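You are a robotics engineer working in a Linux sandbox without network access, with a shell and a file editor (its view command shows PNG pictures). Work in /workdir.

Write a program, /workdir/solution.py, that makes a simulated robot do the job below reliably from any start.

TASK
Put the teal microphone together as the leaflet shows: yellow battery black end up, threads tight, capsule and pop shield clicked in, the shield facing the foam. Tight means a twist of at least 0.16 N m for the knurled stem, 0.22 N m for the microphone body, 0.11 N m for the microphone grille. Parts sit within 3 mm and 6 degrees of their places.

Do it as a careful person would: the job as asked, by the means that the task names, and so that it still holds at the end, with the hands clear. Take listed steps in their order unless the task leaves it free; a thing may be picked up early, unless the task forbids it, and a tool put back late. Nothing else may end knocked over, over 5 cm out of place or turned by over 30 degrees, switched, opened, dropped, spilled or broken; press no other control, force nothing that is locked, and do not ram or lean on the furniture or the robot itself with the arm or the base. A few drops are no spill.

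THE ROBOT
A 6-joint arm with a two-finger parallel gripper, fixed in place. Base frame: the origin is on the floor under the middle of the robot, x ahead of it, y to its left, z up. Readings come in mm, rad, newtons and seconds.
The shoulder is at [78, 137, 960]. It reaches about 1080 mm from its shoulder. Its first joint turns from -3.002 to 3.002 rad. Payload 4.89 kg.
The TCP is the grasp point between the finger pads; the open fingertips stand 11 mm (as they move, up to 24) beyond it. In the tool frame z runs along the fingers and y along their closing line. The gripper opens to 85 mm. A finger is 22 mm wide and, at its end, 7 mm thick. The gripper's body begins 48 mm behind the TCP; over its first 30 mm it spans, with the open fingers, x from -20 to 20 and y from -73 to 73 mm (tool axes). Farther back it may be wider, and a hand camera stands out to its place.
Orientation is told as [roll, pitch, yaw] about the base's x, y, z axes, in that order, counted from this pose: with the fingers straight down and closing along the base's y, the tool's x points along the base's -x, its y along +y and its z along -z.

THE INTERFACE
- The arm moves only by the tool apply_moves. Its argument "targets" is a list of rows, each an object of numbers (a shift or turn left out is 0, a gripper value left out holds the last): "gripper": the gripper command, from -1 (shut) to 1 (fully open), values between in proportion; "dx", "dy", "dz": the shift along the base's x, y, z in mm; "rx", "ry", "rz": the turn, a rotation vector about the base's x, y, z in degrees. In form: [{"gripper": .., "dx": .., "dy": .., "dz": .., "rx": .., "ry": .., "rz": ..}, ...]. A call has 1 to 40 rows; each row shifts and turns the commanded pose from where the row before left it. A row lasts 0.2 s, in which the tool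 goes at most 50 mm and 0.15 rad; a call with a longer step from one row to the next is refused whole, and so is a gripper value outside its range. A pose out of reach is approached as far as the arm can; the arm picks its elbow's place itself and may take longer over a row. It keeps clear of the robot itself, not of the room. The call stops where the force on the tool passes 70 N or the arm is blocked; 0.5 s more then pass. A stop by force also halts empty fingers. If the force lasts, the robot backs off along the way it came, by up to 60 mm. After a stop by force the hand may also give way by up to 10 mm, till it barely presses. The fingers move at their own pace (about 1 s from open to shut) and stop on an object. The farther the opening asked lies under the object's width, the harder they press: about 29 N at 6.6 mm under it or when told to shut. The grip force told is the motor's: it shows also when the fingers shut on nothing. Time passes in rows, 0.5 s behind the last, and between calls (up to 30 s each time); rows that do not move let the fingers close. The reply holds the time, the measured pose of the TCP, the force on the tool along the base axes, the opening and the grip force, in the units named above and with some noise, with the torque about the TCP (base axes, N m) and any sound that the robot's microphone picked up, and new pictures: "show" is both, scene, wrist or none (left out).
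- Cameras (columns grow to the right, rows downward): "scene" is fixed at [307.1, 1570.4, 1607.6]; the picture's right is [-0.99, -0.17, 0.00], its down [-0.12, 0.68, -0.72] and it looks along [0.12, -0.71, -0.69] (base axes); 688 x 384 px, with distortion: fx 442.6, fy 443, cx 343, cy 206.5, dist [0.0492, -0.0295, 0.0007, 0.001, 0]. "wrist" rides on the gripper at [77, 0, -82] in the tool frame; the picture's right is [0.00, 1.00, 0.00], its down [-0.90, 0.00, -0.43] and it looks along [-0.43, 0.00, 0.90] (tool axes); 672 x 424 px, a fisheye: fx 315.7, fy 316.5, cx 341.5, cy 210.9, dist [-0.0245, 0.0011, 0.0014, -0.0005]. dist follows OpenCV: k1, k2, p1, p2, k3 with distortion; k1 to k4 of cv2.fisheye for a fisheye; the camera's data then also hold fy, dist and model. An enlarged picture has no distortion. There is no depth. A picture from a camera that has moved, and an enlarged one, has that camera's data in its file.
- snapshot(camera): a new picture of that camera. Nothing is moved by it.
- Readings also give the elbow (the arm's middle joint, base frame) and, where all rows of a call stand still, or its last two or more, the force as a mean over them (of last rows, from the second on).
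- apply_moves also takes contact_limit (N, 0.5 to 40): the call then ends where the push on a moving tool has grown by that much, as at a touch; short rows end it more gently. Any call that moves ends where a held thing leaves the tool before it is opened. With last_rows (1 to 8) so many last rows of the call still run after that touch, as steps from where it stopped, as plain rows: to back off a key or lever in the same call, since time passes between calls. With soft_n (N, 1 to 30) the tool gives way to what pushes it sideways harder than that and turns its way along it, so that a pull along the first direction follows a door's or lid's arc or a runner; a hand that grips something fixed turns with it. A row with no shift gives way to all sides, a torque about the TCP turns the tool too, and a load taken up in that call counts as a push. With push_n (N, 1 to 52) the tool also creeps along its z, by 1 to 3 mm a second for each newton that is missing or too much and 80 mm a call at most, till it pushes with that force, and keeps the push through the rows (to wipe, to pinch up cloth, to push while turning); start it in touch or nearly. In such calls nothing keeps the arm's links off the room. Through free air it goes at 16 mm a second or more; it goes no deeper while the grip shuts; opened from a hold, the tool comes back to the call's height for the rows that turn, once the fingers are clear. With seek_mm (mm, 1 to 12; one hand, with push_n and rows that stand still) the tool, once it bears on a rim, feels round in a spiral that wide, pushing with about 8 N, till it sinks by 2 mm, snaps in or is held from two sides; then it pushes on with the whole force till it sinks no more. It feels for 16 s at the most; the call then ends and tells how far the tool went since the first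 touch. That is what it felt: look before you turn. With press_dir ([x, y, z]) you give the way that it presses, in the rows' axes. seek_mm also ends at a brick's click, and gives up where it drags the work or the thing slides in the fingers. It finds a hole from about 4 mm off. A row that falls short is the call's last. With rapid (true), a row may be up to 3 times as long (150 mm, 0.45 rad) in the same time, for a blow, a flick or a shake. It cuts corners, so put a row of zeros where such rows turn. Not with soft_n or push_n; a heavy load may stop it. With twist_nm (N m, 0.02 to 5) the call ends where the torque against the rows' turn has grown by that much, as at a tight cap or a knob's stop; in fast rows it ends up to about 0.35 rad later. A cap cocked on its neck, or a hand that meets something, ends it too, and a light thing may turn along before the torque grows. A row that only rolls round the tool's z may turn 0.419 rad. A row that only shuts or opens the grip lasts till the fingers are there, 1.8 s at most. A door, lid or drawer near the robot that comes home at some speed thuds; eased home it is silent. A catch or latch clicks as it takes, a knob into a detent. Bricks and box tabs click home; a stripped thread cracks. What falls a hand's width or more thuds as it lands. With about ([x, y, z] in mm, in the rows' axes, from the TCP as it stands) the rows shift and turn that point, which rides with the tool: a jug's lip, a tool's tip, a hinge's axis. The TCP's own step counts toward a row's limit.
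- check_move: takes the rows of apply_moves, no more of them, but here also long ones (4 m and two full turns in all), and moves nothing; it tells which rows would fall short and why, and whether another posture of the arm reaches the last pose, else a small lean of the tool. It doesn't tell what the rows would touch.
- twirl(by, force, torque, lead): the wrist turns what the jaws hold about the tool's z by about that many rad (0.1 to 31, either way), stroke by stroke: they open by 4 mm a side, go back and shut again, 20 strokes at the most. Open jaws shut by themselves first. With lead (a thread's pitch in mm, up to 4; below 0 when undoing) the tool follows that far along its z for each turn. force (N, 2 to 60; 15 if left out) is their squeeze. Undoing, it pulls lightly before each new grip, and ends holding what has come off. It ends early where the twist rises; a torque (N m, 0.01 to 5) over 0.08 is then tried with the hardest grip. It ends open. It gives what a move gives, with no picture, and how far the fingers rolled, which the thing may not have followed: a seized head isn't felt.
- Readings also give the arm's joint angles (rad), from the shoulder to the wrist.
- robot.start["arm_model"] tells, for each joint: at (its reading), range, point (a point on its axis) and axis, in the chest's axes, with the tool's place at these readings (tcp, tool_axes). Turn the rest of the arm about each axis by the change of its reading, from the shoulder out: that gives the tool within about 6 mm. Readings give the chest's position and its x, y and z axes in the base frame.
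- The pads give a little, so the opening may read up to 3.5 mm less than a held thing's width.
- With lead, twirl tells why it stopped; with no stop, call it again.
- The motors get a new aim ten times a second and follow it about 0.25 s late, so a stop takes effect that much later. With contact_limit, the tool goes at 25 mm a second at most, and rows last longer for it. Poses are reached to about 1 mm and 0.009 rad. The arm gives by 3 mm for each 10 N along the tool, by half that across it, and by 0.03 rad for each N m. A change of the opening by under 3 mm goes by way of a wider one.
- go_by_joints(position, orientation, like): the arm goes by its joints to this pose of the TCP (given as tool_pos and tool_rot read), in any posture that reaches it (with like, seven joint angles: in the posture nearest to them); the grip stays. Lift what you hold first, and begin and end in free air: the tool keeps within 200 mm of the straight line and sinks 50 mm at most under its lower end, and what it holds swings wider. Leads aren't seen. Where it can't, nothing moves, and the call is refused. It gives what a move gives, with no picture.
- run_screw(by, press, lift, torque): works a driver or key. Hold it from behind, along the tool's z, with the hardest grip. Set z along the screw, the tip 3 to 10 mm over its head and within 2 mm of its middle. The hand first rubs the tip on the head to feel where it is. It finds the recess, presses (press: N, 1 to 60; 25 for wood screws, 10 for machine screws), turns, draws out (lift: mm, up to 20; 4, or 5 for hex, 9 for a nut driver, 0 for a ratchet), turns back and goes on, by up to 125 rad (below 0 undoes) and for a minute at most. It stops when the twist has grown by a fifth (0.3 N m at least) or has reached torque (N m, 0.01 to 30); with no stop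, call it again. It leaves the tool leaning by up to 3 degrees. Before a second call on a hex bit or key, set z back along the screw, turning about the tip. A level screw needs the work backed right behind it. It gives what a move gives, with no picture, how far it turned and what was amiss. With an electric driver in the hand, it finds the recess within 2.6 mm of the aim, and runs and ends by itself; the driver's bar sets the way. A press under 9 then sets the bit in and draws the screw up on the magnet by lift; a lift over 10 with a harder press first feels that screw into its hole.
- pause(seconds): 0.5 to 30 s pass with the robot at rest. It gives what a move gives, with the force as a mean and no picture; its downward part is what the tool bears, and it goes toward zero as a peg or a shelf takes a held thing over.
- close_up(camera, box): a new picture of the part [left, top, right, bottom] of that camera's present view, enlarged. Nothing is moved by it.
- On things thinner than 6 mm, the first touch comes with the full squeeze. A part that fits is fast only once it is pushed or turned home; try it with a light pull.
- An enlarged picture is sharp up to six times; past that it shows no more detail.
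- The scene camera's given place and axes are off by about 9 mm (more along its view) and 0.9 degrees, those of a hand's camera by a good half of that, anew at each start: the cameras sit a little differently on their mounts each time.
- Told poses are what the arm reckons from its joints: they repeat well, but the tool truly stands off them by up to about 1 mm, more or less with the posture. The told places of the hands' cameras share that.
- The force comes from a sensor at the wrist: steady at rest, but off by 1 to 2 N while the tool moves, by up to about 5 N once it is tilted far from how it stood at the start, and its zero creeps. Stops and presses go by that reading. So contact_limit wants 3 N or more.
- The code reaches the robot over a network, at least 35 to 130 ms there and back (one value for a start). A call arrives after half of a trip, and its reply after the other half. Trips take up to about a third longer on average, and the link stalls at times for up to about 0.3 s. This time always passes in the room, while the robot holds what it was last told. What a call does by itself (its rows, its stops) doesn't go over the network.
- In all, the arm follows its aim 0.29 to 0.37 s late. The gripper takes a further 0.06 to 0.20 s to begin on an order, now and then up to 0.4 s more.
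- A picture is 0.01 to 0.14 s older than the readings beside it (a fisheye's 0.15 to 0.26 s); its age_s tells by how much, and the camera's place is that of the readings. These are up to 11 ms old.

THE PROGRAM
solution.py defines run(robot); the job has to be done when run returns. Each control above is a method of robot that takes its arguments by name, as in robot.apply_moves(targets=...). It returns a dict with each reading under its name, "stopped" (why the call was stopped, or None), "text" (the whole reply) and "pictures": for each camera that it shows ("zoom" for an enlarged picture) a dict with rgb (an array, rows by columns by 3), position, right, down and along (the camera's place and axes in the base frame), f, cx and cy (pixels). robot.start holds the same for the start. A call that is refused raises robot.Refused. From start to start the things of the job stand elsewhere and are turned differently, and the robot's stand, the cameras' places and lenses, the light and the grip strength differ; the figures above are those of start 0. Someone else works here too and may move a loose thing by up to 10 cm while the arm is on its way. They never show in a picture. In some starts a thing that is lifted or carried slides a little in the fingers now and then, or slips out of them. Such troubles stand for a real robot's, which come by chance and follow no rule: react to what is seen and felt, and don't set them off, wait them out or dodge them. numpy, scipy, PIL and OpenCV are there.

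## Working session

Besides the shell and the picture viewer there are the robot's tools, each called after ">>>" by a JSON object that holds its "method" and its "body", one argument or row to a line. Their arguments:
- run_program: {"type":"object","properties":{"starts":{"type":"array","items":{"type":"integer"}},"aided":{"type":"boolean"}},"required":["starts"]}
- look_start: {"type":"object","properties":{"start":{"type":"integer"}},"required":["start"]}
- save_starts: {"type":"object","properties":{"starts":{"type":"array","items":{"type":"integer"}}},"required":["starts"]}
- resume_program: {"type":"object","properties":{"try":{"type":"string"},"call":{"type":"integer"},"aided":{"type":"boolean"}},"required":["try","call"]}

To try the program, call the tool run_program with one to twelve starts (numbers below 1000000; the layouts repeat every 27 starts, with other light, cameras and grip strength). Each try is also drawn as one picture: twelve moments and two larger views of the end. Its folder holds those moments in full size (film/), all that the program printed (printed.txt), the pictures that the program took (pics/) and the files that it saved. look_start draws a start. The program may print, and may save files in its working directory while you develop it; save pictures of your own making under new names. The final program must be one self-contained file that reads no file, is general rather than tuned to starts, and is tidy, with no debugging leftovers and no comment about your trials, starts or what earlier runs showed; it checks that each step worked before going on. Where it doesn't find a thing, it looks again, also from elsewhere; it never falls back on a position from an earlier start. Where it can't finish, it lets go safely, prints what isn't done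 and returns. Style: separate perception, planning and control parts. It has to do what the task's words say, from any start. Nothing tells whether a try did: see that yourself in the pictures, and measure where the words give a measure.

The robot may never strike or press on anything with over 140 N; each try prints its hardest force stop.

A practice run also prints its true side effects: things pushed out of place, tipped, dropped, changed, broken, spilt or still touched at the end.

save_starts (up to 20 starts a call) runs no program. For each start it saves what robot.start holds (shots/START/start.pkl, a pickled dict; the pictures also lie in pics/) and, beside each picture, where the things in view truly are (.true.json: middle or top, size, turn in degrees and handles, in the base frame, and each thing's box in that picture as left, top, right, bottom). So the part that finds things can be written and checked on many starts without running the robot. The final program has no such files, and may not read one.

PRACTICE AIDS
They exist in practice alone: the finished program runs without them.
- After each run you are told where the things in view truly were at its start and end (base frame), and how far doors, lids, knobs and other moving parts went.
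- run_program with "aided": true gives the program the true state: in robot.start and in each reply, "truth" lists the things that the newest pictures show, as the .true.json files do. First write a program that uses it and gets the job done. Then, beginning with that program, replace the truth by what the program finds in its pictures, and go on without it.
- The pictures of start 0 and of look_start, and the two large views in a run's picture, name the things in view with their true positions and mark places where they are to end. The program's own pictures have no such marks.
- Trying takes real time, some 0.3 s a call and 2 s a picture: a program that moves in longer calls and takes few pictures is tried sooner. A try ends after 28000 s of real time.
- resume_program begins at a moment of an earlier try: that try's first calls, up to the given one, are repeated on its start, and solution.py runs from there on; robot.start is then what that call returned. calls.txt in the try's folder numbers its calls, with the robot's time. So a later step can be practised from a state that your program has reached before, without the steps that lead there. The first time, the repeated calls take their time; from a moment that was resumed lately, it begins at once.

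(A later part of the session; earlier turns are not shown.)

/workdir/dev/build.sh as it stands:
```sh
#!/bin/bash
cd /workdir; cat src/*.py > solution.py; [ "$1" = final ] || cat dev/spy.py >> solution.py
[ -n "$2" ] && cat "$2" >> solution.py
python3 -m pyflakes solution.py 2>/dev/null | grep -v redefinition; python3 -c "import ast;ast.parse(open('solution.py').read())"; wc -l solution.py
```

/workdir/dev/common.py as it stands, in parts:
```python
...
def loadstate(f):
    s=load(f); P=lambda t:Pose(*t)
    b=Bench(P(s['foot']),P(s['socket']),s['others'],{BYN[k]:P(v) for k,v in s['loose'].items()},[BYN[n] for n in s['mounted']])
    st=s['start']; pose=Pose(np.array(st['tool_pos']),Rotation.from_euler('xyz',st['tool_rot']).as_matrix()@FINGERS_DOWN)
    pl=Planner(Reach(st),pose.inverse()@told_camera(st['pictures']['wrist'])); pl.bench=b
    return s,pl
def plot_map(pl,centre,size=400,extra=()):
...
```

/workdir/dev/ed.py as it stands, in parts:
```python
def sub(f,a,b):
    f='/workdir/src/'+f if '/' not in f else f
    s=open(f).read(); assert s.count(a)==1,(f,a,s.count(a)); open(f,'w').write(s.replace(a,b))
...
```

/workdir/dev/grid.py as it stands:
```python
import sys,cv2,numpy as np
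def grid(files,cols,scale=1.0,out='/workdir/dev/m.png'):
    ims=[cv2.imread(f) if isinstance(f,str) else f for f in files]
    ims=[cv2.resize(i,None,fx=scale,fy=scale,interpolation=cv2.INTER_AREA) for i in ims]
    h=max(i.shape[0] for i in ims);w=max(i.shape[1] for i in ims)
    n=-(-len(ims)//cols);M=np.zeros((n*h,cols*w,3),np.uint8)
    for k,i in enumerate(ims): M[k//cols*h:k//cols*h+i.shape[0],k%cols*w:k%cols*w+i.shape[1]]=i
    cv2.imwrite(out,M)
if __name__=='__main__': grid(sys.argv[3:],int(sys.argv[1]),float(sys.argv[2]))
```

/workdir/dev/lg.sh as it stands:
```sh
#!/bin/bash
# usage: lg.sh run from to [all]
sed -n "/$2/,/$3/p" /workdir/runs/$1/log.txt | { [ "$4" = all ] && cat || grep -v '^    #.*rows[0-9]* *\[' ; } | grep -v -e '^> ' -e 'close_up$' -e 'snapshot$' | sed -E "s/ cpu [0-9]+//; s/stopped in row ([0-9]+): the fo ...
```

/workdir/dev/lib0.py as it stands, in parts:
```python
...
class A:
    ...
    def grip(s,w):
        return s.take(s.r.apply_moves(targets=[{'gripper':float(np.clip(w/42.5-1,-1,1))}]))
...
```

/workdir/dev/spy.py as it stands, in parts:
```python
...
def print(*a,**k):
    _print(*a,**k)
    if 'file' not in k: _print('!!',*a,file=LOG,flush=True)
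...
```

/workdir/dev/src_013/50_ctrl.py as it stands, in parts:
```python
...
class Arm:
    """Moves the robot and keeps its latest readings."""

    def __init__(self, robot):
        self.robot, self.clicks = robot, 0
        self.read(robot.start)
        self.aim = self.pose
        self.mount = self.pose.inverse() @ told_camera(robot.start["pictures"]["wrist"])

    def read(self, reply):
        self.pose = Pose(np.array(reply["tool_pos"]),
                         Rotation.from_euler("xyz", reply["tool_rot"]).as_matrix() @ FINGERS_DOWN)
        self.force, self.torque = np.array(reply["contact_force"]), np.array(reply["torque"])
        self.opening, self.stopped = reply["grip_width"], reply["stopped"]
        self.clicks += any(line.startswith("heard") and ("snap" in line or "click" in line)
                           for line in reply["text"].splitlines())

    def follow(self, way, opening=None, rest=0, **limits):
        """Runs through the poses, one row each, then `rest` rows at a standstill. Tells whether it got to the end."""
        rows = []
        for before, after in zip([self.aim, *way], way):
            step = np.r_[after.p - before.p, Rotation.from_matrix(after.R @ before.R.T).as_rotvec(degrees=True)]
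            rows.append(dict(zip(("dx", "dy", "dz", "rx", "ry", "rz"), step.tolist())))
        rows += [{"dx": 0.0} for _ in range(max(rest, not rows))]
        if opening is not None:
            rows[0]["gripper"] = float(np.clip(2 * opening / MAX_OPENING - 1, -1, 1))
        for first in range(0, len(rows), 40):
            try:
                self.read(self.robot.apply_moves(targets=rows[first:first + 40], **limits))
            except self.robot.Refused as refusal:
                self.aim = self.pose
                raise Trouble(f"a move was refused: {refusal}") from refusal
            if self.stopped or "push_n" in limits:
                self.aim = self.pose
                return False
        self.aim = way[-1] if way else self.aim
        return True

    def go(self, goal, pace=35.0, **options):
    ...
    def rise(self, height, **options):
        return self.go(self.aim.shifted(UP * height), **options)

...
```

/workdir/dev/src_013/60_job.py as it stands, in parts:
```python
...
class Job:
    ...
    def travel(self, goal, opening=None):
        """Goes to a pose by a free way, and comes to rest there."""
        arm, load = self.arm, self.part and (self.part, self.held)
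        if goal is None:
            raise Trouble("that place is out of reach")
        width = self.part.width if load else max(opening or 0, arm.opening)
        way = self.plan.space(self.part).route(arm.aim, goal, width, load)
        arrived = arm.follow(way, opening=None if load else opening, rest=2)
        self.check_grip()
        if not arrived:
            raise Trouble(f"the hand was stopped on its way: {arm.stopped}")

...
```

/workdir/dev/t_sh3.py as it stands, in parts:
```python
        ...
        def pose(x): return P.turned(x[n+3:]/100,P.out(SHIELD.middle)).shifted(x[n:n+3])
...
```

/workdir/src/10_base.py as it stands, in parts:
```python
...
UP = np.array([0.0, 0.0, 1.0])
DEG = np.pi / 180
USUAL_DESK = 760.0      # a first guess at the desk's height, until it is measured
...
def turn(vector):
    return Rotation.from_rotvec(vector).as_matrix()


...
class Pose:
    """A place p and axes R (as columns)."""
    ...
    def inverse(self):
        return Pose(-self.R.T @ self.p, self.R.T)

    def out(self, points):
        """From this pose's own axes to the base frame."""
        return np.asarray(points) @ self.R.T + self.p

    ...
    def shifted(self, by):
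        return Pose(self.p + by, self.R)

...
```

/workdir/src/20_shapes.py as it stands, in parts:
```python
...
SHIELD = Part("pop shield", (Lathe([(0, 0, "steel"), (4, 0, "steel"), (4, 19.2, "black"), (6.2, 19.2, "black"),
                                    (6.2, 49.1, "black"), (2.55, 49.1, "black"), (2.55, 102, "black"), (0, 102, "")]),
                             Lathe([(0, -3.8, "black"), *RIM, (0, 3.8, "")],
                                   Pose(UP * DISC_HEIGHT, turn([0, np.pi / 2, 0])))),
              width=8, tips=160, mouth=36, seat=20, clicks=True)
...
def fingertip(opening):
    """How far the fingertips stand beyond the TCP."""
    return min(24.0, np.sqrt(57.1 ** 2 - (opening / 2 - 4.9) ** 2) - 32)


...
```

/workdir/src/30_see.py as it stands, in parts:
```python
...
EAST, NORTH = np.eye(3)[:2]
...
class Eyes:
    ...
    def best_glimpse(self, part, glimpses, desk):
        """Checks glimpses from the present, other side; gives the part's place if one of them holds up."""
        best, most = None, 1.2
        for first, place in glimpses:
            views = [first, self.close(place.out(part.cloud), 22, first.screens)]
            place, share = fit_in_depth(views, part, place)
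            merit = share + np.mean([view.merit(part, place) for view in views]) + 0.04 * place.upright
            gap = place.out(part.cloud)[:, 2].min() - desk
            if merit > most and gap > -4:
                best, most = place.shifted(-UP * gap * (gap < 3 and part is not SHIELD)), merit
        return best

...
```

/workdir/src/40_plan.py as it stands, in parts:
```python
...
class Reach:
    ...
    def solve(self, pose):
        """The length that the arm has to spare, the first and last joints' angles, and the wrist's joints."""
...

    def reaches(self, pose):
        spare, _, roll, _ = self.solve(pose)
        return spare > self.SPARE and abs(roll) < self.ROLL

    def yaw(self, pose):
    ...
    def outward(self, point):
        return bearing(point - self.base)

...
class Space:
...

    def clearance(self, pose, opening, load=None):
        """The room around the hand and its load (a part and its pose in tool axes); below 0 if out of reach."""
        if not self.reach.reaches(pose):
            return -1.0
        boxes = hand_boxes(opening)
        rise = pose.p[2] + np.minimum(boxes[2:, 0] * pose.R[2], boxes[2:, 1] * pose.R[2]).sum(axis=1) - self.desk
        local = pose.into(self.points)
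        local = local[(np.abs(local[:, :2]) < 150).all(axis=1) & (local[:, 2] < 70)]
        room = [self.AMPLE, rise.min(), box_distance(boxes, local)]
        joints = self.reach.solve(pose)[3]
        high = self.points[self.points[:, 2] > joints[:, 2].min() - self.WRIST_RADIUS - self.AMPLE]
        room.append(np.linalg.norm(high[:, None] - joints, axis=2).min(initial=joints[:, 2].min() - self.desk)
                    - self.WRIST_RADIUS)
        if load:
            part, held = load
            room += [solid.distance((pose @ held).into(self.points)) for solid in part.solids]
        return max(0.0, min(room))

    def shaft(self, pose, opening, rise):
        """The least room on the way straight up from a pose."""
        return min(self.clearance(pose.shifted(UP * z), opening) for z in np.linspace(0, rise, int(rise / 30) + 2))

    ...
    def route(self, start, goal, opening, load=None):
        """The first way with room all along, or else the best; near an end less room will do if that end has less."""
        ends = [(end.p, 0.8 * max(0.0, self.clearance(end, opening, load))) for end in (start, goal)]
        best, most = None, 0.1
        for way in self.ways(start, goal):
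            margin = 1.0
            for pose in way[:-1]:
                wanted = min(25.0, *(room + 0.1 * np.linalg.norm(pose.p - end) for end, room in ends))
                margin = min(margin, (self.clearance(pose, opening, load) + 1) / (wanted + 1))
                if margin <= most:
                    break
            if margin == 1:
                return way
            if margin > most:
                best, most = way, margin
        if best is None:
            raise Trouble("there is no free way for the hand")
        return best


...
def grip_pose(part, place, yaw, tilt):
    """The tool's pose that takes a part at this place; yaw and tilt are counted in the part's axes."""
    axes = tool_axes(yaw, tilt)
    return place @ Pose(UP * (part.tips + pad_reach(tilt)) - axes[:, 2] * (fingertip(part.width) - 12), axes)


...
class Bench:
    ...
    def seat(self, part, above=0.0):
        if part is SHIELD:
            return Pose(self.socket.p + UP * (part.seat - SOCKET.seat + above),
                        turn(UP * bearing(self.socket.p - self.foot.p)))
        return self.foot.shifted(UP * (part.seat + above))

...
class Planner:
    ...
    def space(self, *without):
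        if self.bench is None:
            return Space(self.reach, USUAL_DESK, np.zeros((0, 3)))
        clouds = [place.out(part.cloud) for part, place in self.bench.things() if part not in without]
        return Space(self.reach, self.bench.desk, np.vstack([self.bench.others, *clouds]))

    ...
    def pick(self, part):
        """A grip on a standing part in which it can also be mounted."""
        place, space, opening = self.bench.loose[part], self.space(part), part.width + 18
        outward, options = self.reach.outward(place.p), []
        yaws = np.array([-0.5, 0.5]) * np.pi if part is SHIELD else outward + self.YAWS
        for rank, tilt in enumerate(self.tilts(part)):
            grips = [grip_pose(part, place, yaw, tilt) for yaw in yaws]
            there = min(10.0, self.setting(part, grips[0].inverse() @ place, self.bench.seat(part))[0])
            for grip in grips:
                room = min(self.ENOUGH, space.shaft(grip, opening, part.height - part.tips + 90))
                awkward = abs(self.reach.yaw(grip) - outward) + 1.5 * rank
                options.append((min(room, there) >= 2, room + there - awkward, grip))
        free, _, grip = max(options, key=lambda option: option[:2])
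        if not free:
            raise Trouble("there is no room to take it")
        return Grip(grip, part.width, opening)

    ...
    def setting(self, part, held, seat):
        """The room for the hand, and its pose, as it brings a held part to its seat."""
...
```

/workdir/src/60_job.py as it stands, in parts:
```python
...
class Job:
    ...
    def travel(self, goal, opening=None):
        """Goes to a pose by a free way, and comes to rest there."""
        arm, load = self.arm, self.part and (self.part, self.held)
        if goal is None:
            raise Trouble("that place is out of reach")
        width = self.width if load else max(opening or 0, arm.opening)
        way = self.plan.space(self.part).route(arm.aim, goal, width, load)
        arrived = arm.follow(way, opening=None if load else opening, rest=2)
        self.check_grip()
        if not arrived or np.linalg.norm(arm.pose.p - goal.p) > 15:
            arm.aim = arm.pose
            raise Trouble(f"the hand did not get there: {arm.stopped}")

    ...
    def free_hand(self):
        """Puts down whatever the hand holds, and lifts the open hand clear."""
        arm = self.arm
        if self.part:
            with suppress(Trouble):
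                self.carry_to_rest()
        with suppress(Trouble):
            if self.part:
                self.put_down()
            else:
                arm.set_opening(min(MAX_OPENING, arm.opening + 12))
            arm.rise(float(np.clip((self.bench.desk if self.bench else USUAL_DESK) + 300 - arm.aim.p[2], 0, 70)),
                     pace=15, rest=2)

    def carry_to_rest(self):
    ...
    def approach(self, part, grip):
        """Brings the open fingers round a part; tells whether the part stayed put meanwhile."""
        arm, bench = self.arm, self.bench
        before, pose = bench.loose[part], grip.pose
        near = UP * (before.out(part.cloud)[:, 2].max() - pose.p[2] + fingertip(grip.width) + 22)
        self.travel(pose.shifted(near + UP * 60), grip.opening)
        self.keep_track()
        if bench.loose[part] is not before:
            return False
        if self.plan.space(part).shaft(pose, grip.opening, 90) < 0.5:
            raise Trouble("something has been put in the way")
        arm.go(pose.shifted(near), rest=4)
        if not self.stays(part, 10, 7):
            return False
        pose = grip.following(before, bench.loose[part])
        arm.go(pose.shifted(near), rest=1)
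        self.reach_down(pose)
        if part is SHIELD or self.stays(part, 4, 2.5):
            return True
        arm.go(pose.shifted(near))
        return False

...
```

```bash
cd /workdir && W=230 dev/lg.sh 015_start0 '===== pop' 'FAILED' | grep -v '^ *? \|^ *g ' | head -70
```

```text
===== pop shield #47 t110
< pick tilt 33 yaw 122 room 40
 #48 t116 rows21 g26 [739.9, 465.7, 1049.2] yaw121.7 F [-0.3, -0.9, 0.7] tz -0.03 w 26.0 0.0 
< confirm [730.1 476.9 765.2] lean 2.7 err [ 0.3 -0. 0.3] tilt 3
 #53 t123 rows10 {contact_limit: 6} [740.0, 466.0, 951.6] yaw119.8 F [-0.9, -1.1, 1.5] tz -0.05 w 26.0 0.0 
 #54 t124 rows1 g0 [740.0, 465.9, 951.6] yaw120.0 F [-1.1, -1.2, 0.9] tz -0.11 w 8.1 28.9 
ACCIDENT pop shield tilt -0 up 2
 #58 t129 rows1 g38 [696.4, 488.6, 998.1] yaw119.9 F [-0.8, -1.4, 0.7] tz -0.06 w 38.0 0.1 
 #61 t134 rows1 g0 [696.3, 488.6, 1058.8] yaw120.5 F [-1.0, -1.2, 0.4] tz -0.11 w 0.0 23.5 
!! pop shield: it slipped out of the fingers
 #62 t135 rows1 g12 [696.3, 488.6, 1058.8] yaw120.5 F [-1.0, -1.0, 0.6] tz -0.1 w 12.0 0.0 
 #64 t141 rows19 g85 [558.4, 588.2, 1096.7] yaw50.1 F [1.0, -0.4, -0.7] tz -0.01 w 85.3 0.1 
< glimpses 
 #74 t167 rows11 g85 [743.8, 345.7, 1097.1] yaw26.8 F [0.6, -0.5, 0.2] tz 0.0 w 85.3 0.0 
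< glimpses 
 #84 t191 rows8 g85 [634.3, 506.8, 1096.9] yaw41.4 F [0.8, -0.6, -0.2] tz 0.01 w 85.3 0.0 
 d share 0.87 merits 0.85 0.72 [680.5 509.4 802.7] lean 102.5 err [-0.2 0.4 0.2] tilt 102
 d share 0.87 merits 0.82 0.71 [680.5 509.3 803. ] lean 102.5 err [-0.2 0.3 0.5] tilt 102
 d share 0.89 merits 0.81 0.71 [680.5 509.2 803.2] lean 102.6 err [-0.2 0.2 0.5] tilt 102
 d share 0.88 merits 0.83 0.71 [680.4 509.2 803.1] lean 102.6 err [-0.2 0.3 0.5] tilt 102
< find ([680.4 509.2 803.1] lean 102.6 err [-0.2 0.3 0.5] tilt 102, {: [746.0, 450.0, 783.0], : 130.0, tilt: 102, foot_top_z: [756.0, 809.0]})
 #89 t195 rows3 g85 [647.2, 482.8, 1096.6] yaw39.7 F [0.6, 0.3, -0.7] tz 0.01 w 85.3 0.2 
< righting tilt 18 w 8/26 room 13 goal [779. 221. 766.] lean 90
 #91 t201 rows22 g26 [685.6, 506.6, 911.8] yaw-41.7 F [0.5, 1.0, -0.7] tz -0.02 w 26.5 0.1 
< confirm [679.8 510.7 803.9] lean 102.5 err [-0.6 2.2 1.3] tilt 102
 #96 t207 rows8 {contact_limit: 6} [683.5, 506.9, 823.2] yaw-41.3 F [0.7, 0.4, -0.8] tz -0.02 w 26.5 0.0 
 #97 t208 rows1 g0 [683.4, 506.9, 823.2] yaw-41.3 F [0.8, 0.5, -0.6] tz -0.05 w 8.1 28.8 
< measure_held ([777.2 221.3 809.4] lean 90.0 err [-0. 0.3 0.4] tilt 90, held, array([10.4, 0.4, 18.6]))
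 #103 t219 rows2 {contact_limit: 4} [779.6, 221.4, 809.5] yaw121.0 F [-0.4, -1.1, 0.9] tz -0.03 w 8.1 28.6 
 #104 t224 rows29 {contact_limit: 3.5} [780.2, 221.5, 788.8] yaw121.0 F [-0.5, -1.0, 1.4] tz -0.04 w 8.1 28.9 stopped in row 20: the force on the tool changed by as much as was asked; the commanded pose now lies on the rows line, 
 #105 t225 rows1 g20 [780.1, 221.6, 788.8] yaw121.0 F [-0.8, -0.9, 1.4] tz -0.04 w 19.5 0.2 
 #107 t233 rows25 g85 [643.1, 433.8, 1095.7] yaw36.4 F [0.8, -0.5, 0.2] tz 0.03 w 85.3 0.1 
< glimpses 
 #117 t260 rows10 g85 [791.6, 229.2, 1095.8] yaw17.1 F [0.6, -0.4, 0.0] tz -0.01 w 85.3 0.0 
 d share 0.86 merits 0.77 0.82 [779.7 222.1 765.7] lean 90.6 err [ 0.2 -0.1 -1.2] tilt 91
 d share 0.86 merits 0.78 0.81 [779.6 222.2 766.1] lean 90.7 err [ 0.2 0.1 -1. ] tilt 91
 d share 0.85 merits 0.77 0.81 [779.6 222.2 765.9] lean 90.6 err [ 0.2 0.1 -1. ] tilt 91
 d share 0.82 merits 0.76 0.81 [779.6 222.2 766. ] lean 90.6 err [ 0.2 0. -0.9] tilt 91
< find ([779.7 222.1 765.7] lean 90.6 err [ 0.2 -0.1 -1.2] tilt 91, {: [734.0, 300.0, 766.0], : -65.0, tilt: 91, foot_top_z: [757.0, 774.0]})
 #122 t264 rows3 g85 [795.0, 227.6, 1095.8] yaw17.1 F [0.5, -0.1, -0.1] tz 0.03 w 85.3 0.1 
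< righting tilt 50 w 5/23 room 16 goal [730. 477. 765.] lean 0
 #124 t270 rows29 g23 [741.0, 288.4, 877.6] yaw119.8 F [1.4, 0.4, -2.7] tz -0.12 w 23.1 0.0 
< confirm [779.4 221.9 765.5] lean 90.4 err [ 0. -0.2 -1.2] tilt 91
 #129 t276 rows9 {contact_limit: 6} [740.8, 288.6, 784.7] yaw119.8 F [1.4, 1.0, -2.1] tz -0.18 w 23.1 0.0 
 #130 t278 rows1 g0 [740.8, 288.7, 784.8] yaw120.0 F [1.8, 0.5, -2.2] tz -0.17 w 6.0 27.0 
< measure_held ([729.8 475.7 810.1] lean 0.2 err [0.1 0.7 0.2] tilt 1, held, array([34.8, 0.2, 71. ]))
 #136 t289 rows2 {contact_limit: 4} [714.2, 464.6, 864.1] yaw34.9 F [-0.8, 0.9, -1.0] tz -0.1 w 6.0 27.2 
 #137 t292 rows33 {contact_limit: 3.5} [714.1, 464.6, 856.9] yaw35.0 F [-1.1, 0.5, -0.1] tz -0.09 w 6.0 26.8 stopped in row 9: the force on the tool changed by as much as was asked; the commanded pose now lies on the rows line, as
 #138 t298 rows3 {push_n: 5, seek_mm: 4} [717.4, 466.1, 840.6] yaw35.4 F [-1.0, 0.4, -0.2] tz -0.08 w 6.0 27.4 stopped in row 3: it sank and bears again, or is held from two sides; the commanded pose is now the measured one 
 #139 t299 rows1 g18 [717.4, 466.1, 840.6] yaw35.4 F [-0.7, 0.5, -0.8] tz -0.07 w 17.9 0.0 
 #142 t307 rows16 g85 [580.6, 563.0, 1095.5] yaw47.2 F [0.7, -0.2, -0.4] tz 0.03 w 85.3 0.0 
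< glimpses 
 #152 t333 rows11 g85 [749.3, 327.1, 1095.9] yaw25.3 F [0.2, -0.3, 0.0] tz 0.02 w 85.3 0.1 
 d share 0.91 merits 0.68 0.65 [729.1 476.5 764.3] lean 5.0 err [-0.3 0.8 0.1] tilt 5
< find ([729.1 476.5 764.3] lean 5.0 err [-0.3 0.8 0.1] tilt 5, {: [737.0, 478.0, 854.0], : 36.0, tilt: 5, foot_top_z: [763.0, 946.0]})
!! pop shield: there is no room to take it
 #154 t334 rows1 g85 [749.3, 327.1, 1095.9] yaw25.3 F [0.0, -0.3, -0.3] tz 0.04 w 85.3 0.0 
!! pop shield: there is no room to take it
 #156 t337 rows1 g85 [749.3, 327.1, 1095.9] yaw25.3 F [0.0, -0.3, -0.6] tz 0.04 w 85.3 0.1 
!! pop shield: there is no room to take it
 #158 t339 rows1 g85 [749.3, 327.1, 1095.9] yaw25.3 F [-0.2, -0.2, -0.5] tz 0.04 w 85.3 0.0 
!! pop shield: there is no room to take it
 #160 t341 rows1 g85 [749.3, 327.1, 1095.9] yaw25.3 F [-0.1, -0.5, -0.4] tz 0.04 w 85.3 0.0 
!! FAILED pop shield
```

```bash
cd /workdir && cat > dev/t_sy2.py <<'E'
exec(open('/workdir/dev/common.py').read())
s,pl=loadstate('/workdir/runs/015_start0/state_shield.pkl'); b=pl.bench
p=np.array([729.1,476.5,764.3]); out=pl.reach.outward(p); print(out/DEG)
for lean in (0,5,-5):
  place=Pose(p,turn(UP*35*DEG)@turn(NORTH*lean*DEG)); sp=pl.space(SHIELD)
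  for tilt in (22,30,38,46):
    for yaw in (-.5*np.pi,.5*np.pi):
        g=grip_pose(SHIELD,place,yaw,tilt*DEG)
        print(lean,tilt,'%.0f'%(yaw/DEG),[('%.0f'%pl.reach.solve(g.shifted(UP*z))[0]) for z in (0,40,110)],'roll %.2f'%pl.reach.solve(g)[2],'shaft %.0f'%sp.shaft(g,26,110),'set %.0f'%pl.setting(SHIELD,g.inverse()@place,b.seat(SHIELD))[0])
E
OMP_NUM_THREADS=1 python3 dev/t_sy2.py
```

```text
35.44550229658091
0 22 -90 ['69', '57', '31'] roll 1.53 shaft 40 set 20
0 22 90 ['66', '53', '26'] roll -1.86 shaft 40 set 20
0 30 -90 ['68', '57', '32'] roll 1.57 shaft 40 set 20
0 30 90 ['64', '51', '25'] roll -1.92 shaft 40 set 20
0 38 -90 ['67', '57', '33'] roll 1.62 shaft 40 set 20
0 38 90 ['61', '49', '24'] roll -1.99 shaft 40 set 20
0 46 -90 ['66', '57', '35'] roll 1.67 shaft 40 set 20
0 46 90 ['56', '45', '21'] roll -2.08 shaft 40 set 20
5 22 -90 ['32', '20', '-6'] roll 1.53 shaft -1 set 20
5 22 90 ['29', '16', '-10'] roll -1.85 shaft -1 set 20
5 30 -90 ['33', '21', '-3'] roll 1.57 shaft -1 set 20
5 30 90 ['28', '15', '-10'] roll -1.90 shaft -1 set 20
5 38 -90 ['34', '23', '-0'] roll 1.61 shaft -1 set 20
5 38 90 ['26', '15', '-10'] roll -1.97 shaft -1 set 20
5 46 -90 ['34', '25', '3'] roll 1.66 shaft -1 set 20
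5 46 90 ['24', '13', '-10'] roll -2.05 shaft -1 set 20
-5 22 -90 ['106', '94', '67'] roll 1.53 shaft 40 set 20
-5 22 90 ['104', '91', '63'] roll -1.88 shaft 40 set 20
-5 30 -90 ['104', '92', '67'] roll 1.57 shaft 40 set 20
-5 30 90 ['101', '88', '61'] roll -1.94 shaft 40 set 20
-5 38 -90 ['101', '91', '67'] roll 1.62 shaft 40 set 20
-5 38 90 ['96', '84', '58'] roll -2.02 shaft 40 set 20
-5 46 -90 ['98', '89', '67'] roll 1.67 shaft 40 set 20
-5 46 90 ['90', '78', '54'] roll -2.11 shaft 40 set 20
```

```bash
cd /workdir && cat > /tmp/e.py <<'E'
exec(open('/workdir/dev/ed.py').read())
sub('40_plan.py','''    def reaches(self, pose):
        spare, _, roll, _ = self.solve(pose)
        return spare > self.SPARE and abs(roll) < self.ROLL
''','''    def excess(self, pose):
        """How far, in mm of length or hundredths of a radian of roll, a pose lies outside the arm's safe range."""
        spare, _, roll, _ = self.solve(pose)
        return max(self.SPARE - spare, 100 * (abs(roll) - self.ROLL))

    def reaches(self, pose):
        return self.excess(pose) < 0

    def headroom(self, pose, most):
        """How far a pose can be lifted, by `most` at the most, and still be in reach."""
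        return next((z for z in np.arange(most, 0, -5.0) if self.reaches(pose.shifted(UP * z))), 0.0)
''')
sub('40_plan.py','''    def clearance(self, pose, opening, load=None):
        """The room around the hand and its load (a part and its pose in tool axes); below 0 if out of reach."""
        if not self.reach.reaches(pose):
''','''    def clearance(self, pose, opening, load=None, excess=0.0):
        """The room around the hand and its load (a part and its pose in tool axes); below 0 if out of reach."""
        if self.reach.excess(pose) >= excess:
''')
sub('40_plan.py','''        ends = [(end.p, 0.8 * max(0.0, self.clearance(end, opening, load))) for end in (start, goal)]
        best, most = None, 0.1
''','''        excess = max(0.0, self.reach.excess(start) + 1, self.reach.excess(goal) + 1)
        ends = [(end.p, 0.8 * self.clearance(end, opening, load, excess)) for end in (start, goal)]
        best, most = None, 0.1
''')
sub('40_plan.py','''(self.clearance(pose, opening, load) + 1) / (wanted + 1))''','''(self.clearance(pose, opening, load, excess) + 1) / (wanted + 1))''')
sub('40_plan.py','''        outward, options = self.reach.outward(place.p), []
''','''        outward, top, options = self.reach.outward(place.p), part.height - part.tips, []
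''')
sub('40_plan.py','''                room = min(self.ENOUGH, space.shaft(grip, opening, part.height - part.tips + 90))
                awkward = abs(self.reach.yaw(grip) - outward) + 1.5 * rank
''','''                rise = max(top + 35, self.reach.headroom(grip, top + 90))
                room = min(self.ENOUGH, space.shaft(grip, opening, rise))
                awkward = abs(self.reach.yaw(grip) - outward) + 1.5 * rank + (top + 90 - rise) / 5
''')
sub('50_ctrl.py','''            if self.stopped or "push_n" in limits:
                self.aim = self.pose
                return False
        self.aim = way[-1] if way else self.aim
        return True
''','''            self.aim = way[:first + 40][-1] if way else self.aim
            if self.stopped or "push_n" in limits or np.linalg.norm(self.pose.p - self.aim.p) > self.LAG:
                self.aim = self.pose
                return False
        return True
''')
sub('50_ctrl.py','''    """Moves the robot and keeps its latest readings."""

''','''    """Moves the robot and keeps its latest readings."""
    LAG = 15.0      # a tool that ends farther than this from its aim did not get there

''')
sub('60_job.py','''        if not arrived or np.linalg.norm(arm.pose.p - goal.p) > 15:
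            arm.aim = arm.pose
            raise''','''        if not arrived:
            raise''')
sub('60_job.py','''            arm.rise(float(np.clip((self.bench.desk if self.bench else USUAL_DESK) + 300 - arm.aim.p[2], 0, 70)),
                     pace=15, rest=2)
''','''            wanted = min(70, (self.bench.desk if self.bench else USUAL_DESK) + 300 - arm.aim.p[2])
            arm.rise(self.plan.reach.headroom(arm.aim, wanted), pace=15, rest=2)
''')
sub('60_job.py','''        near = UP * (before.out(part.cloud)[:, 2].max() - pose.p[2] + fingertip(grip.width) + 22)
        self.travel(pose.shifted(near + UP * 60), grip.opening)
''','''        near = UP * (before.out(part.cloud)[:, 2].max() - pose.p[2] + fingertip(grip.width) + 22)
        self.travel(pose.shifted(near + UP * self.plan.reach.headroom(pose.shifted(near), 60)), grip.opening)
''')
sub('30_see.py','+ 0.04 * place.upright','+ 0.1 * place.upright')
E
python3 /tmp/e.py; grep -h '^    #.*rows' runs/013_start*/log.txt | awk '{print $3}' | sed 's/rows//' | sort -n | uniq -c | tail -8; grep -n "rows40" runs/013_start*/log.txt | head -5 | cut -c1-200
```

```text
     10 27
      6 28
      8 29
      7 31
      1 33
      1 34
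      1 35
    126 40
runs/013_start0/log.txt:237:    #137 t282 rows40 {'twist_nm': 0.09}  [481.5, 603.9, 818.5] yaw-105.1 F [0.4, 0.2, 0.5] tz 0.04 w 24.4 14.0  
runs/013_start0/log.txt:240:    #140 t293 rows40   [481.2, 603.3, 819.9] yaw-152.7 F [0.3, -0.1, -0.3] tz 0.03 w 37.2 0.1  
runs/013_start0/log.txt:243:    #143 t305 rows40 {'twist_nm': 0.09}  [481.5, 603.4, 818.8] yaw-104.9 F [0.0, -0.3, -0.2] tz 0.04 w 24.4 13.8  
runs/013_start0/log.txt:246:    #146 t316 rows40   [481.7, 604.0, 820.6] yaw-153.0 F [0.5, -0.5, -0.6] tz 0.04 w 37.2 0.0  
runs/013_start0/log.txt:249:    #149 t329 rows40 {'twist_nm': 0.09}  [481.2, 603.8, 819.0] yaw-104.8 F [0.5, -0.2, -0.1] tz 0.03 w 24.7 14.0  
```

```bash
cd /workdir && dev/build.sh
```

```text
1953 solution.py
```

>>> {"method": "run_program", "body": {
  "starts": [38,6,9,10,7,27,31],
  "aided": true
}}

```text
start 38: the program ran to its end; ended at 1032 s after 505 calls; force stops 0; side effects: none; picture: runs/016_start38/film.png
truly, at the start (base frame, mm): round microphone foot middle [519.0, 791.0, 778.0], turned -133.0 degrees; shock mount middle [650.0, 709.0, 771.0], turned -49.0 degrees; yellow battery middle [645.0, 633.0, 785.0], turned -173.0 degrees; foam cover middle [384.0, 868.0, 789.0], turned 33.0 degrees; knurled stem middle [610.0, 501.0, 787.0], turned -113.0 degrees; microphone body middle [539.0, 623.0, 801.0], turned 118.0 degrees; microphone capsule middle [617.0, 564.0, 777.0], turned 53.0 degrees; microphone grille middle [428.0, 703.0, 785.0], turned -32.0 degrees; pop shield middle [733.0, 551.0, 855.0], turned 50.0 degrees
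truly, at the end (base frame, mm): round microphone foot middle [522.0, 790.0, 778.0], turned -134.0 degrees; shock mount middle [523.0, 790.0, 831.0], turned -62.0 degrees; foam cover middle [522.0, 789.0, 930.0], turned 15.0 degrees; knurled stem middle [522.0, 790.0, 807.0], turned -96.0 degrees; microphone body middle [522.0, 790.0, 865.0], turned 111.0 degrees; pop shield middle [728.0, 553.0, 854.0], turned 39.0 degrees; usb stick middle [679.0, 834.0, 764.0], turned -25.0 degrees
truly, parts that move: racing game case lid turns from 0 (shut) to 115 (open) degrees: 115 at the start, 115 to 115 on the way, 115 at the end
pop shield: it slipped out of the fingers
pop shield: something has been put in the way
pop shield: something has been put in the way
pop shield: something has been put in the way
pop shield: something has been put in the way
Stopped. Not mounted: pop shield.
clock 1032 calls 505 cpu 161 rss 607

start 6: the program ran to its end; ended at 691 s after 312 calls; force stops 0; side effects: none; picture: runs/016_start6/film.png
truly, at the start (base frame, mm): round microphone foot middle [618.0, 620.0, 778.0], turned 27.0 degrees; shock mount middle [772.0, 540.0, 771.0], turned 17.0 degrees; yellow battery middle [528.0, 510.0, 785.0], turned 79.0 degrees; foam cover middle [428.0, 766.0, 789.0], turned -39.0 degrees; knurled stem middle [471.0, 641.0, 787.0], turned -138.0 degrees; microphone body middle [355.0, 716.0, 801.0], turned 47.0 degrees; microphone capsule middle [723.0, 488.0, 777.0], turned 128.0 degrees; microphone grille middle [486.0, 714.0, 785.0], turned 122.0 degrees; pop shield middle [763.0, 394.0, 855.0], turned 57.0 degrees
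truly, at the end (base frame, mm): round microphone foot middle [618.0, 620.0, 778.0], turned 27.0 degrees; shock mount middle [618.0, 619.0, 831.0], turned 23.0 degrees; foam cover middle [618.0, 619.0, 930.0], turned -118.0 degrees; knurled stem middle [618.0, 620.0, 807.0], turned -147.0 degrees; microphone body middle [618.0, 620.0, 865.0], turned -1.0 degrees; pop shield middle [664.0, 643.0, 871.0], turned -153.0 degrees; usb stick middle [750.0, 693.0, 764.0], turned -25.0 degrees; wooden parts holder middle [746.0, 375.0, 770.0], turned -33.0 degrees
truly, parts that move: racing game case lid turns from 0 (shut) to 115 (open) degrees: 115 at the start, 115 to 115 on the way, 115 at the end; puzzle game case lid turns from 0 (shut) to 115 (open) degrees: 108 at the start, 108 to 108 on the way, 108 at the end
The microphone is assembled.
clock 691 calls 312 cpu 91 rss 589

start 9: the program ran to its end; ended at 683 s after 309 calls; force stops 0; side effects: none; picture: runs/016_start9/film.png
truly, at the start (base frame, mm): round microphone foot middle [503.0, 672.0, 778.0], turned 46.0 degrees; shock mount middle [539.0, 513.0, 771.0], turned 79.0 degrees; yellow battery middle [457.0, 559.0, 785.0], turned -13.0 degrees; foam cover middle [337.0, 799.0, 789.0], turned 126.0 degrees; knurled stem middle [366.0, 599.0, 787.0], turned 111.0 degrees; microphone body middle [393.0, 752.0, 801.0], turned -126.0 degrees; microphone capsule middle [606.0, 398.0, 777.0], turned 130.0 degrees; microphone grille middle [342.0, 699.0, 785.0], turned 125.0 degrees; pop shield middle [703.0, 475.0, 855.0], turned 75.0 degrees
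truly, at the end (base frame, mm): round microphone foot middle [503.0, 672.0, 778.0], turned 46.0 degrees; shock mount middle [503.0, 673.0, 831.0], turned 96.0 degrees; foam cover middle [503.0, 673.0, 930.0], turned 72.0 degrees; knurled stem middle [503.0, 672.0, 807.0], turned 105.0 degrees; microphone body middle [503.0, 672.0, 865.0], turned -82.0 degrees; pop shield middle [539.0, 709.0, 871.0], turned -134.0 degrees; usb stick middle [643.0, 728.0, 764.0], turned -25.0 degrees
truly, parts that move: racing game case lid turns from 0 (shut) to 115 (open) degrees: 115 at the start, 115 to 115 on the way, 115 at the end; puzzle game case lid turns from 0 (shut) to 115 (open) degrees: 108 at the start, 108 to 108 on the way, 108 at the end
The microphone is assembled.
clock 683 calls 309 cpu 87 rss 505

start 10: the program ran to its end; ended at 701 s after 324 calls; force stops 0; side effects: none; picture: runs/016_start10/film.png
truly, at the start (base frame, mm): round microphone foot middle [380.0, 616.0, 778.0], turned -121.0 degrees; shock mount middle [499.0, 533.0, 771.0], turned 8.0 degrees; yellow battery middle [510.0, 686.0, 785.0], turned -47.0 degrees; foam cover middle [391.0, 843.0, 789.0], turned 53.0 degrees; knurled stem middle [463.0, 807.0, 787.0], turned -57.0 degrees; microphone body middle [323.0, 752.0, 801.0], turned 151.0 degrees; microphone capsule middle [556.0, 587.0, 777.0], turned -26.0 degrees; microphone grille middle [559.0, 724.0, 785.0], turned 25.0 degrees; pop shield middle [675.0, 560.0, 855.0], turned 79.0 degrees
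truly, at the end (base frame, mm): round microphone foot middle [380.0, 615.0, 778.0], turned -121.0 degrees; shock mount middle [380.0, 615.0, 831.0], turned 14.0 degrees; foam cover middle [381.0, 616.0, 930.0], turned 23.0 degrees; knurled stem middle [380.0, 615.0, 807.0], turned -106.0 degrees; microphone body middle [380.0, 615.0, 865.0], turned 127.0 degrees; pop shield middle [353.0, 570.0, 871.0], turned -121.0 degrees
truly, parts that move: racing game case lid turns from 0 (shut) to 115 (open) degrees: 115 at the start, 115 to 115 on the way, 115 at the end; puzzle game case lid turns from 0 (shut) to 115 (open) degrees: 108 at the start, 108 to 108 on the way, 108 at the end
The microphone is assembled.
clock 701 calls 324 cpu 93 rss 575

start 7: the program ran to its end; ended at 130 s after 58 calls; force stops 0; side effects: none; picture: runs/016_start7/film.png
truly, at the start (base frame, mm): round microphone foot middle [518.0, 565.0, 778.0], turned 42.0 degrees; shock mount middle [608.0, 435.0, 771.0], turned 62.0 degrees; yellow battery middle [575.0, 380.0, 785.0], turned 159.0 degrees; foam cover middle [394.0, 715.0, 789.0], turned 24.0 degrees; knurled stem middle [367.0, 624.0, 787.0], turned -93.0 degrees; microphone body middle [292.0, 638.0, 801.0], turned 14.0 degrees; microphone capsule middle [656.0, 301.0, 777.0], turned 166.0 degrees; microphone grille middle [454.0, 464.0, 785.0], turned 161.0 degrees; pop shield middle [747.0, 408.0, 855.0], turned 22.0 degrees
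truly, at the end (base frame, mm): round microphone foot middle [518.0, 565.0, 778.0], turned 42.0 degrees; shock mount middle [608.0, 435.0, 771.0], turned 62.0 degrees; yellow battery middle [575.0, 380.0, 785.0], turned 159.0 degrees; foam cover middle [394.0, 715.0, 789.0], turned 24.0 degrees; knurled stem middle [367.0, 624.0, 787.0], turned -93.0 degrees; microphone body middle [292.0, 638.0, 801.0], turned 14.0 degrees; microphone capsule middle [656.0, 301.0, 777.0], turned 166.0 degrees; microphone grille middle [454.0, 464.0, 785.0], turned 161.0 degrees; pop shield middle [747.0, 408.0, 855.0], turned 22.0 degrees; usb stick middle [679.0, 622.0, 764.0], turned -25.0 degrees; wooden parts holder middle [722.0, 402.0, 770.0], turned -68.0 degrees
truly, parts that move: racing game case lid turns from 0 (shut) to 115 (open) degrees: 115 at the start, 115 to 115 on the way, 115 at the end; puzzle game case lid turns from 0 (shut) to 115 (open) degrees: 108 at the start, 108 to 108 on the way, 108 at the end
knurled stem: there is no room to take it
knurled stem: there is no room to take it
knurled stem: there is no room to take it
knurled stem: there is no room to take it
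knurled stem: there is no room to take it
Stopped. Not mounted: knurled stem, shock mount, body, battery, capsule, grille, foam cover, pop shield.
clock 130 calls 58 cpu 86 rss 594

start 27: the program ran to its end; ended at 711 s after 304 calls; force stops 0; side effects: none; picture: runs/016_start27/film.png
truly, at the start (base frame, mm): round microphone foot middle [482.0, 604.0, 778.0], turned -50.0 degrees; shock mount middle [571.0, 710.0, 771.0], turned -146.0 degrees; yellow battery middle [641.0, 395.0, 785.0], turned 2.0 degrees; foam cover middle [360.0, 764.0, 789.0], turned 146.0 degrees; knurled stem middle [629.0, 640.0, 787.0], turned 12.0 degrees; microphone body middle [304.0, 704.0, 801.0], turned 100.0 degrees; microphone capsule middle [591.0, 442.0, 777.0], turned -72.0 degrees; microphone grille middle [437.0, 806.0, 785.0], turned -150.0 degrees; pop shield middle [734.0, 474.0, 855.0], turned 30.0 degrees
truly, at the end (base frame, mm): round microphone foot middle [483.0, 604.0, 778.0], turned -50.0 degrees; shock mount middle [483.0, 604.0, 831.0], turned -153.0 degrees; foam cover middle [483.0, 605.0, 930.0], turned 100.0 degrees; knurled stem middle [483.0, 604.0, 807.0], turned -37.0 degrees; microphone body middle [483.0, 604.0, 865.0], turned 68.0 degrees; pop shield middle [516.0, 564.0, 871.0], turned -50.0 degrees
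truly, parts that move: racing game case lid turns from 0 (shut) to 115 (open) degrees: 115 at the start, 115 to 115 on the way, 115 at the end; puzzle game case lid turns from 0 (shut) to 115 (open) degrees: 108 at the start, 108 to 108 on the way, 108 at the end
The microphone is assembled.
clock 711 calls 304 cpu 103 rss 600

start 31: the program ran to its end; ended at 694 s after 316 calls; force stops 0; side effects: none; picture: runs/016_start31/film.png
truly, at the start (base frame, mm): round microphone foot middle [578.0, 678.0, 778.0], turned 33.0 degrees; shock mount middle [649.0, 542.0, 771.0], turned 109.0 degrees; yellow battery middle [791.0, 549.0, 785.0], turned 34.0 degrees; foam cover middle [467.0, 812.0, 789.0], turned -105.0 degrees; knurled stem middle [701.0, 622.0, 787.0], turned -77.0 degrees; microphone body middle [388.0, 717.0, 801.0], turned 60.0 degrees; microphone capsule middle [589.0, 472.0, 777.0], turned 129.0 degrees; microphone grille middle [450.0, 625.0, 785.0], turned 11.0 degrees; pop shield middle [745.0, 435.0, 855.0], turned 23.0 degrees
truly, at the end (base frame, mm): round microphone foot middle [578.0, 677.0, 778.0], turned 33.0 degrees; shock mount middle [578.0, 677.0, 831.0], turned 110.0 degrees; foam cover middle [579.0, 677.0, 930.0], turned -115.0 degrees; knurled stem middle [578.0, 677.0, 807.0], turned -69.0 degrees; microphone body middle [578.0, 677.0, 865.0], turned 29.0 degrees; pop shield middle [622.0, 705.0, 871.0], turned 33.0 degrees; usb stick middle [714.0, 729.0, 764.0], turned -25.0 degrees; wooden parts holder middle [720.0, 429.0, 770.0], turned -67.0 degrees
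truly, parts that move: puzzle game case lid turns from 0 (shut) to 115 (open) degrees: 108 at the start, 108 to 108 on the way, 108 at the end; racing game case lid turns from 0 (shut) to 115 (open) degrees: 115 at the start, 115 to 115 on the way, 115 at the end
The microphone is assembled.
clock 694 calls 316 cpu 88 rss 555
```

```bash
cd /workdir; W=230 dev/lg.sh 016_start38 '===== pop' 'Stopped' | grep -v '^ *g ' | head -70; echo; W=200 dev/lg.sh 016_start7 'survey' 'Stopped' | grep -v '^ *#' | head -30
```

```text
===== pop shield #393 t804
< pick tilt 28 yaw -39 room 40
 #394 t808 rows18 g26 [731.7, 551.5, 1050.5] yaw-38.7 F [-0.1, 2.4, -1.8] tz -0.08 w 25.7 0.1 
 ? pop shield share 0.93 colour 0.70 ev 0.54
< confirm [728.4 552.6 764.5] lean 2.3 err [-1.2 0.4 -0.4] tilt 3
 #399 t815 rows10 {contact_limit: 6} [731.3, 553.9, 950.8] yaw-39.6 F [0.1, 1.6, -0.6] tz -0.06 w 25.7 0.1 
 #400 t816 rows1 g0 [731.3, 553.9, 951.2] yaw-39.8 F [0.7, 1.4, -1.2] tz -0.09 w 8.1 38.5 
!! pop shield: it slipped out of the fingers
 #404 t824 rows1 g12 [542.0, 629.5, 1003.5] yaw72.0 F [-2.0, -0.6, 1.9] tz -0.09 w 11.9 0.1 
===== pop shield #405 t826
 #406 t829 rows10 g85 [382.8, 689.0, 1096.3] yaw65.2 F [-0.5, -0.6, 0.0] tz 0.04 w 85.3 0.1 
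 ? pop shield share 0.86 colour 0.77 ev 0.24
 ? pop shield share 0.38 colour 0.63 ev 0.11
 ? pop shield share 0.73 colour 0.85 ev 0.22
 ? pop shield share 0.28 colour 0.80 ev 0.03
 ? pop shield share 0.67 colour 0.98 ev 0.64
 ? pop shield share 0.83 colour 0.97 ev 0.69
 ? pop shield share 0.80 colour 1.00 ev 0.28
 ? pop shield share 0.70 colour 1.00 ev 0.38
 ? pop shield share 0.72 colour 1.00 ev 0.25
 ? pop shield share 0.84 colour 0.99 ev 0.70
< glimpses 
 #415 t854 rows10 g85 [602.8, 543.2, 1095.8] yaw45.0 F [-0.6, -0.7, -0.3] tz 0.0 w 85.3 0.0 
 d share 0.87 merits 0.73 0.76 [593.7 593.1 762.8] lean 81.8 err [-0.1 -0.5 -0.3] tilt 82
 d share 0.47 merits 0.68 0.22 [685.7 758.3 781.3] lean 90.0 err [33.1 59.1 5.4] tilt 82
 d share 0.43 merits 0.69 0.19 [688.3 741.5 778.9] lean 88.5 err [33.8 52.9 5.2] tilt 82
 d share 0.48 merits 0.19 0.00 [380.2 646.6 794.9] lean 2.1 err [-188.1 -31.9 109. ] tilt 82
 d share 0.49 merits 0.35 0.05 [490.7 852.7 759.1] lean 89.8 err [-30. 96.2 -16.5] tilt 82
< find ([593.7 593.1 762.8] lean 81.8 err [-0.1 -0.5 -0.3] tilt 82, {: [565.0, 678.0, 776.0], : 109.0, tilt: 82, foot_top_z: [757.0, 795.0]})
 #421 t859 rows4 g85 [574.9, 571.1, 1096.2] yaw48.0 F [0.2, -0.8, -0.7] tz -0.02 w 85.3 0.0 
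< righting tilt 0 w 5/23 room 40 goal [679. 780. 765.] lean 90
 #423 t865 rows19 g23 [572.4, 655.7, 897.9] yaw108.7 F [-0.7, -0.2, 0.4] tz 0.02 w 22.7 0.0 
 ? pop shield share 0.76 colour 1.00 ev 0.82
< confirm [592.9 593.2 761.6] lean 81.7 err [-0.3 -0.2 -1.4] tilt 82
 #428 t872 rows12 {contact_limit: 6} [570.4, 657.2, 792.3] yaw108.2 F [-0.7, -0.5, 0.6] tz 0.05 w 22.4 0.0 
 #429 t873 rows1 g0 [570.4, 657.2, 792.4] yaw108.2 F [-0.6, -0.1, 0.3] tz 0.03 w 5.9 36.7 
 ? pop shield share 0.71 colour 0.97 ev 0.73
< measure_held ([680. 779. 813.3] lean 91.0 err [0.7 0.5 0.7] tilt 90, held, array([68.5, -0.1, 26.9]))
 #435 t885 rows2 {contact_limit: 4} [654.6, 713.1, 805.8] yaw-110.7 F [-0.7, -0.2, 0.3] tz 0.01 w 5.9 36.7 
 #436 t890 rows29 {contact_limit: 3.5} [654.7, 713.0, 785.8] yaw-110.7 F [-0.6, -0.3, 0.9] tz 0.02 w 5.9 37.5 stopped in row 19: the force on the tool changed by as much as was asked; the commanded pose now lies on the rows line, 
 #437 t891 rows1 g18 [654.7, 713.0, 785.8] yaw-110.7 F [-0.7, 0.0, 0.8] tz 0.02 w 18.1 0.0 
 #439 t901 rows36 g85 [434.7, 664.4, 1095.6] yaw60.5 F [-0.4, -0.7, -0.5] tz 0.02 w 85.3 0.0 
 ? pop shield share 0.40 colour 0.69 ev 0.14
 ? pop shield share 0.73 colour 0.73 ev 0.14
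 ? pop shield share 0.81 colour 0.75 ev 0.18
 ? pop shield share 0.31 colour 0.81 ev 0.00
 ? pop shield share 0.58 colour 0.99 ev 0.66
 ? pop shield share 0.38 colour 0.89 ev 0.30
 ? pop shield share 0.45 colour 0.87 ev 0.31
 ? pop shield share 0.81 colour 0.97 ev 0.69
 ? pop shield share 0.57 colour 0.96 ev 0.69
 ? pop shield share 0.87 colour 1.00 ev 0.77
 ? pop shield share 0.46 colour 0.89 ev 0.30
 ? pop shield share 0.93 colour 1.00 ev 0.79
< glimpses 
 #449 t927 rows11 g85 [658.9, 468.7, 1096.0] yaw38.2 F [-0.7, -0.1, -0.7] tz 0.02 w 85.3 0.0 
 d share 0.92 merits 0.78 0.92 [679.4 779. 766.1] lean 90.7 err [-0.5 -0.3 -1.1] tilt 91
 d share 0.88 merits 0.76 0.90 [679.4 779.2 766. ] lean 90.8 err [-0.4 -0.2 -1.2] tilt 91
 d share 0.89 merits 0.68 0.77 [708.4 764.2 766.3] lean 90.9 err [10. -5.5 -1.1] tilt 91
 d share 0.83 merits 0.71 0.77 [706.9 765.2 766.7] lean 91.1 err [ 9.5 -5.2 -1.1] tilt 91
 d share 0.87 merits 0.72 0.78 [706.7 765.3 766.4] lean 91.0 err [ 9.4 -5.2 -1.1] tilt 91
< find ([679.4 779. 766.1] lean 90.7 err [-0.5 -0.3 -1.1] tilt 91, {: [648.0, 695.0, 766.0], : 62.0, tilt: 91, foot_top_z: [757.0, 774.0]})
 #455 t932 rows8 g85 [539.6, 603.6, 1095.9] yaw51.5 F [-0.3, -0.6, -0.3] tz 0.01 w 85.3 0.0 
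< righting tilt 55 w 5/23 room 13 goal [729. 552. 765.] lean 0
 #457 t941 rows40 g23 [651.3, 705.5, 878.0] yaw-110.1 F [-2.4, -0.4, 3.9] tz -0.22 w 23.5 0.1 
 ? pop shield share 0.88 colour 1.00 ev 0.73
< confirm [679.1 779.2 766. ] lean 90.8 err [-0.8 -0.1 -1.2] tilt 91
 #462 t948 rows9 {contact_limit: 6} [651.6, 706.5, 784.3] yaw-110.7 F [-2.0, -1.0, 3.8] tz -0.15 w 23.5 0.0 
 #463 t949 rows1 g0 [651.6, 706.4, 784.3] yaw-111.0 F [-2.4, -0.4, 4.1] tz -0.21 w 5.9 36.8 
 ? pop shield share 0.88 colour 0.74 ev 0.58

< feel_height desk 760.6 seen 760.4
< survey 
 foot [518.4 565.5 760.6] lean 0.0 err [0.4 0.5 0.6] tilt 0
 socket [557.2 600.1 780.6] lean 0.0
 foam cover [392.7 714.6 760.6] lean 0.0 err [-1.3 -0.4 0.5] tilt 0
 shock mount [609.2 436. 760.6] lean 0.0 err [1.2 1. 0.6] tilt 0
 grille [454.7 464.4 760.6] lean 0.0 err [0.7 0.4 0.6] tilt 0
 capsule [657. 303.8 760.6] lean 0.0 err [1. 2.8 0.8] tilt 0
 battery [576.7 380.1 760.6] lean 0.0 err [1.7 0.1 0.4] tilt 0
 body [290.9 636.3 760.6] lean 0.0 err [-1.1 -1.7 0.4] tilt 0
 pop shield [747.4 411.8 765.1] lean 2.0 err [1.3 0.6 0.2] tilt 3
 knurled stem [548.3 911.9 760.6] lean 0.0 err [181.3 287.9 0.5] tilt 0
 others 17566 cam [ 1. -4.7 2.6] [-0.02 -0.63 0.1 ]
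===== knurled stem #47 t108
!! knurled stem: there is no room to take it
===== knurled stem #49 t114
!! knurled stem: there is no room to take it
===== knurled stem #51 t118
!! knurled stem: there is no room to take it
===== knurled stem #53 t122
!! knurled stem: there is no room to take it
===== knurled stem #55 t125
!! knurled stem: there is no room to take it
!! Stopped. Not mounted: knurled stem, shock mount, body, battery, capsule, grille, foam cover, pop shield.
```

```bash
cd /workdir && cat > /tmp/m.py <<'E'
exec(open('/workdir/dev/common.py').read())
s,pl=loadstate('/workdir/runs/016_start7/state_stem.pkl'); b=pl.bench
a=plot_map(pl,b.foot.p,330)
s2,pl2=loadstate('/workdir/runs/016_start38/state_shield.pkl')
c=plot_map(pl2,pl2.bench.foot.p,380)
cv2.imwrite('/tmp/map.png',np.hstack([a,c]))
E
OMP_NUM_THREADS=1 python3 /tmp/m.py
```

```text
(no output)
```

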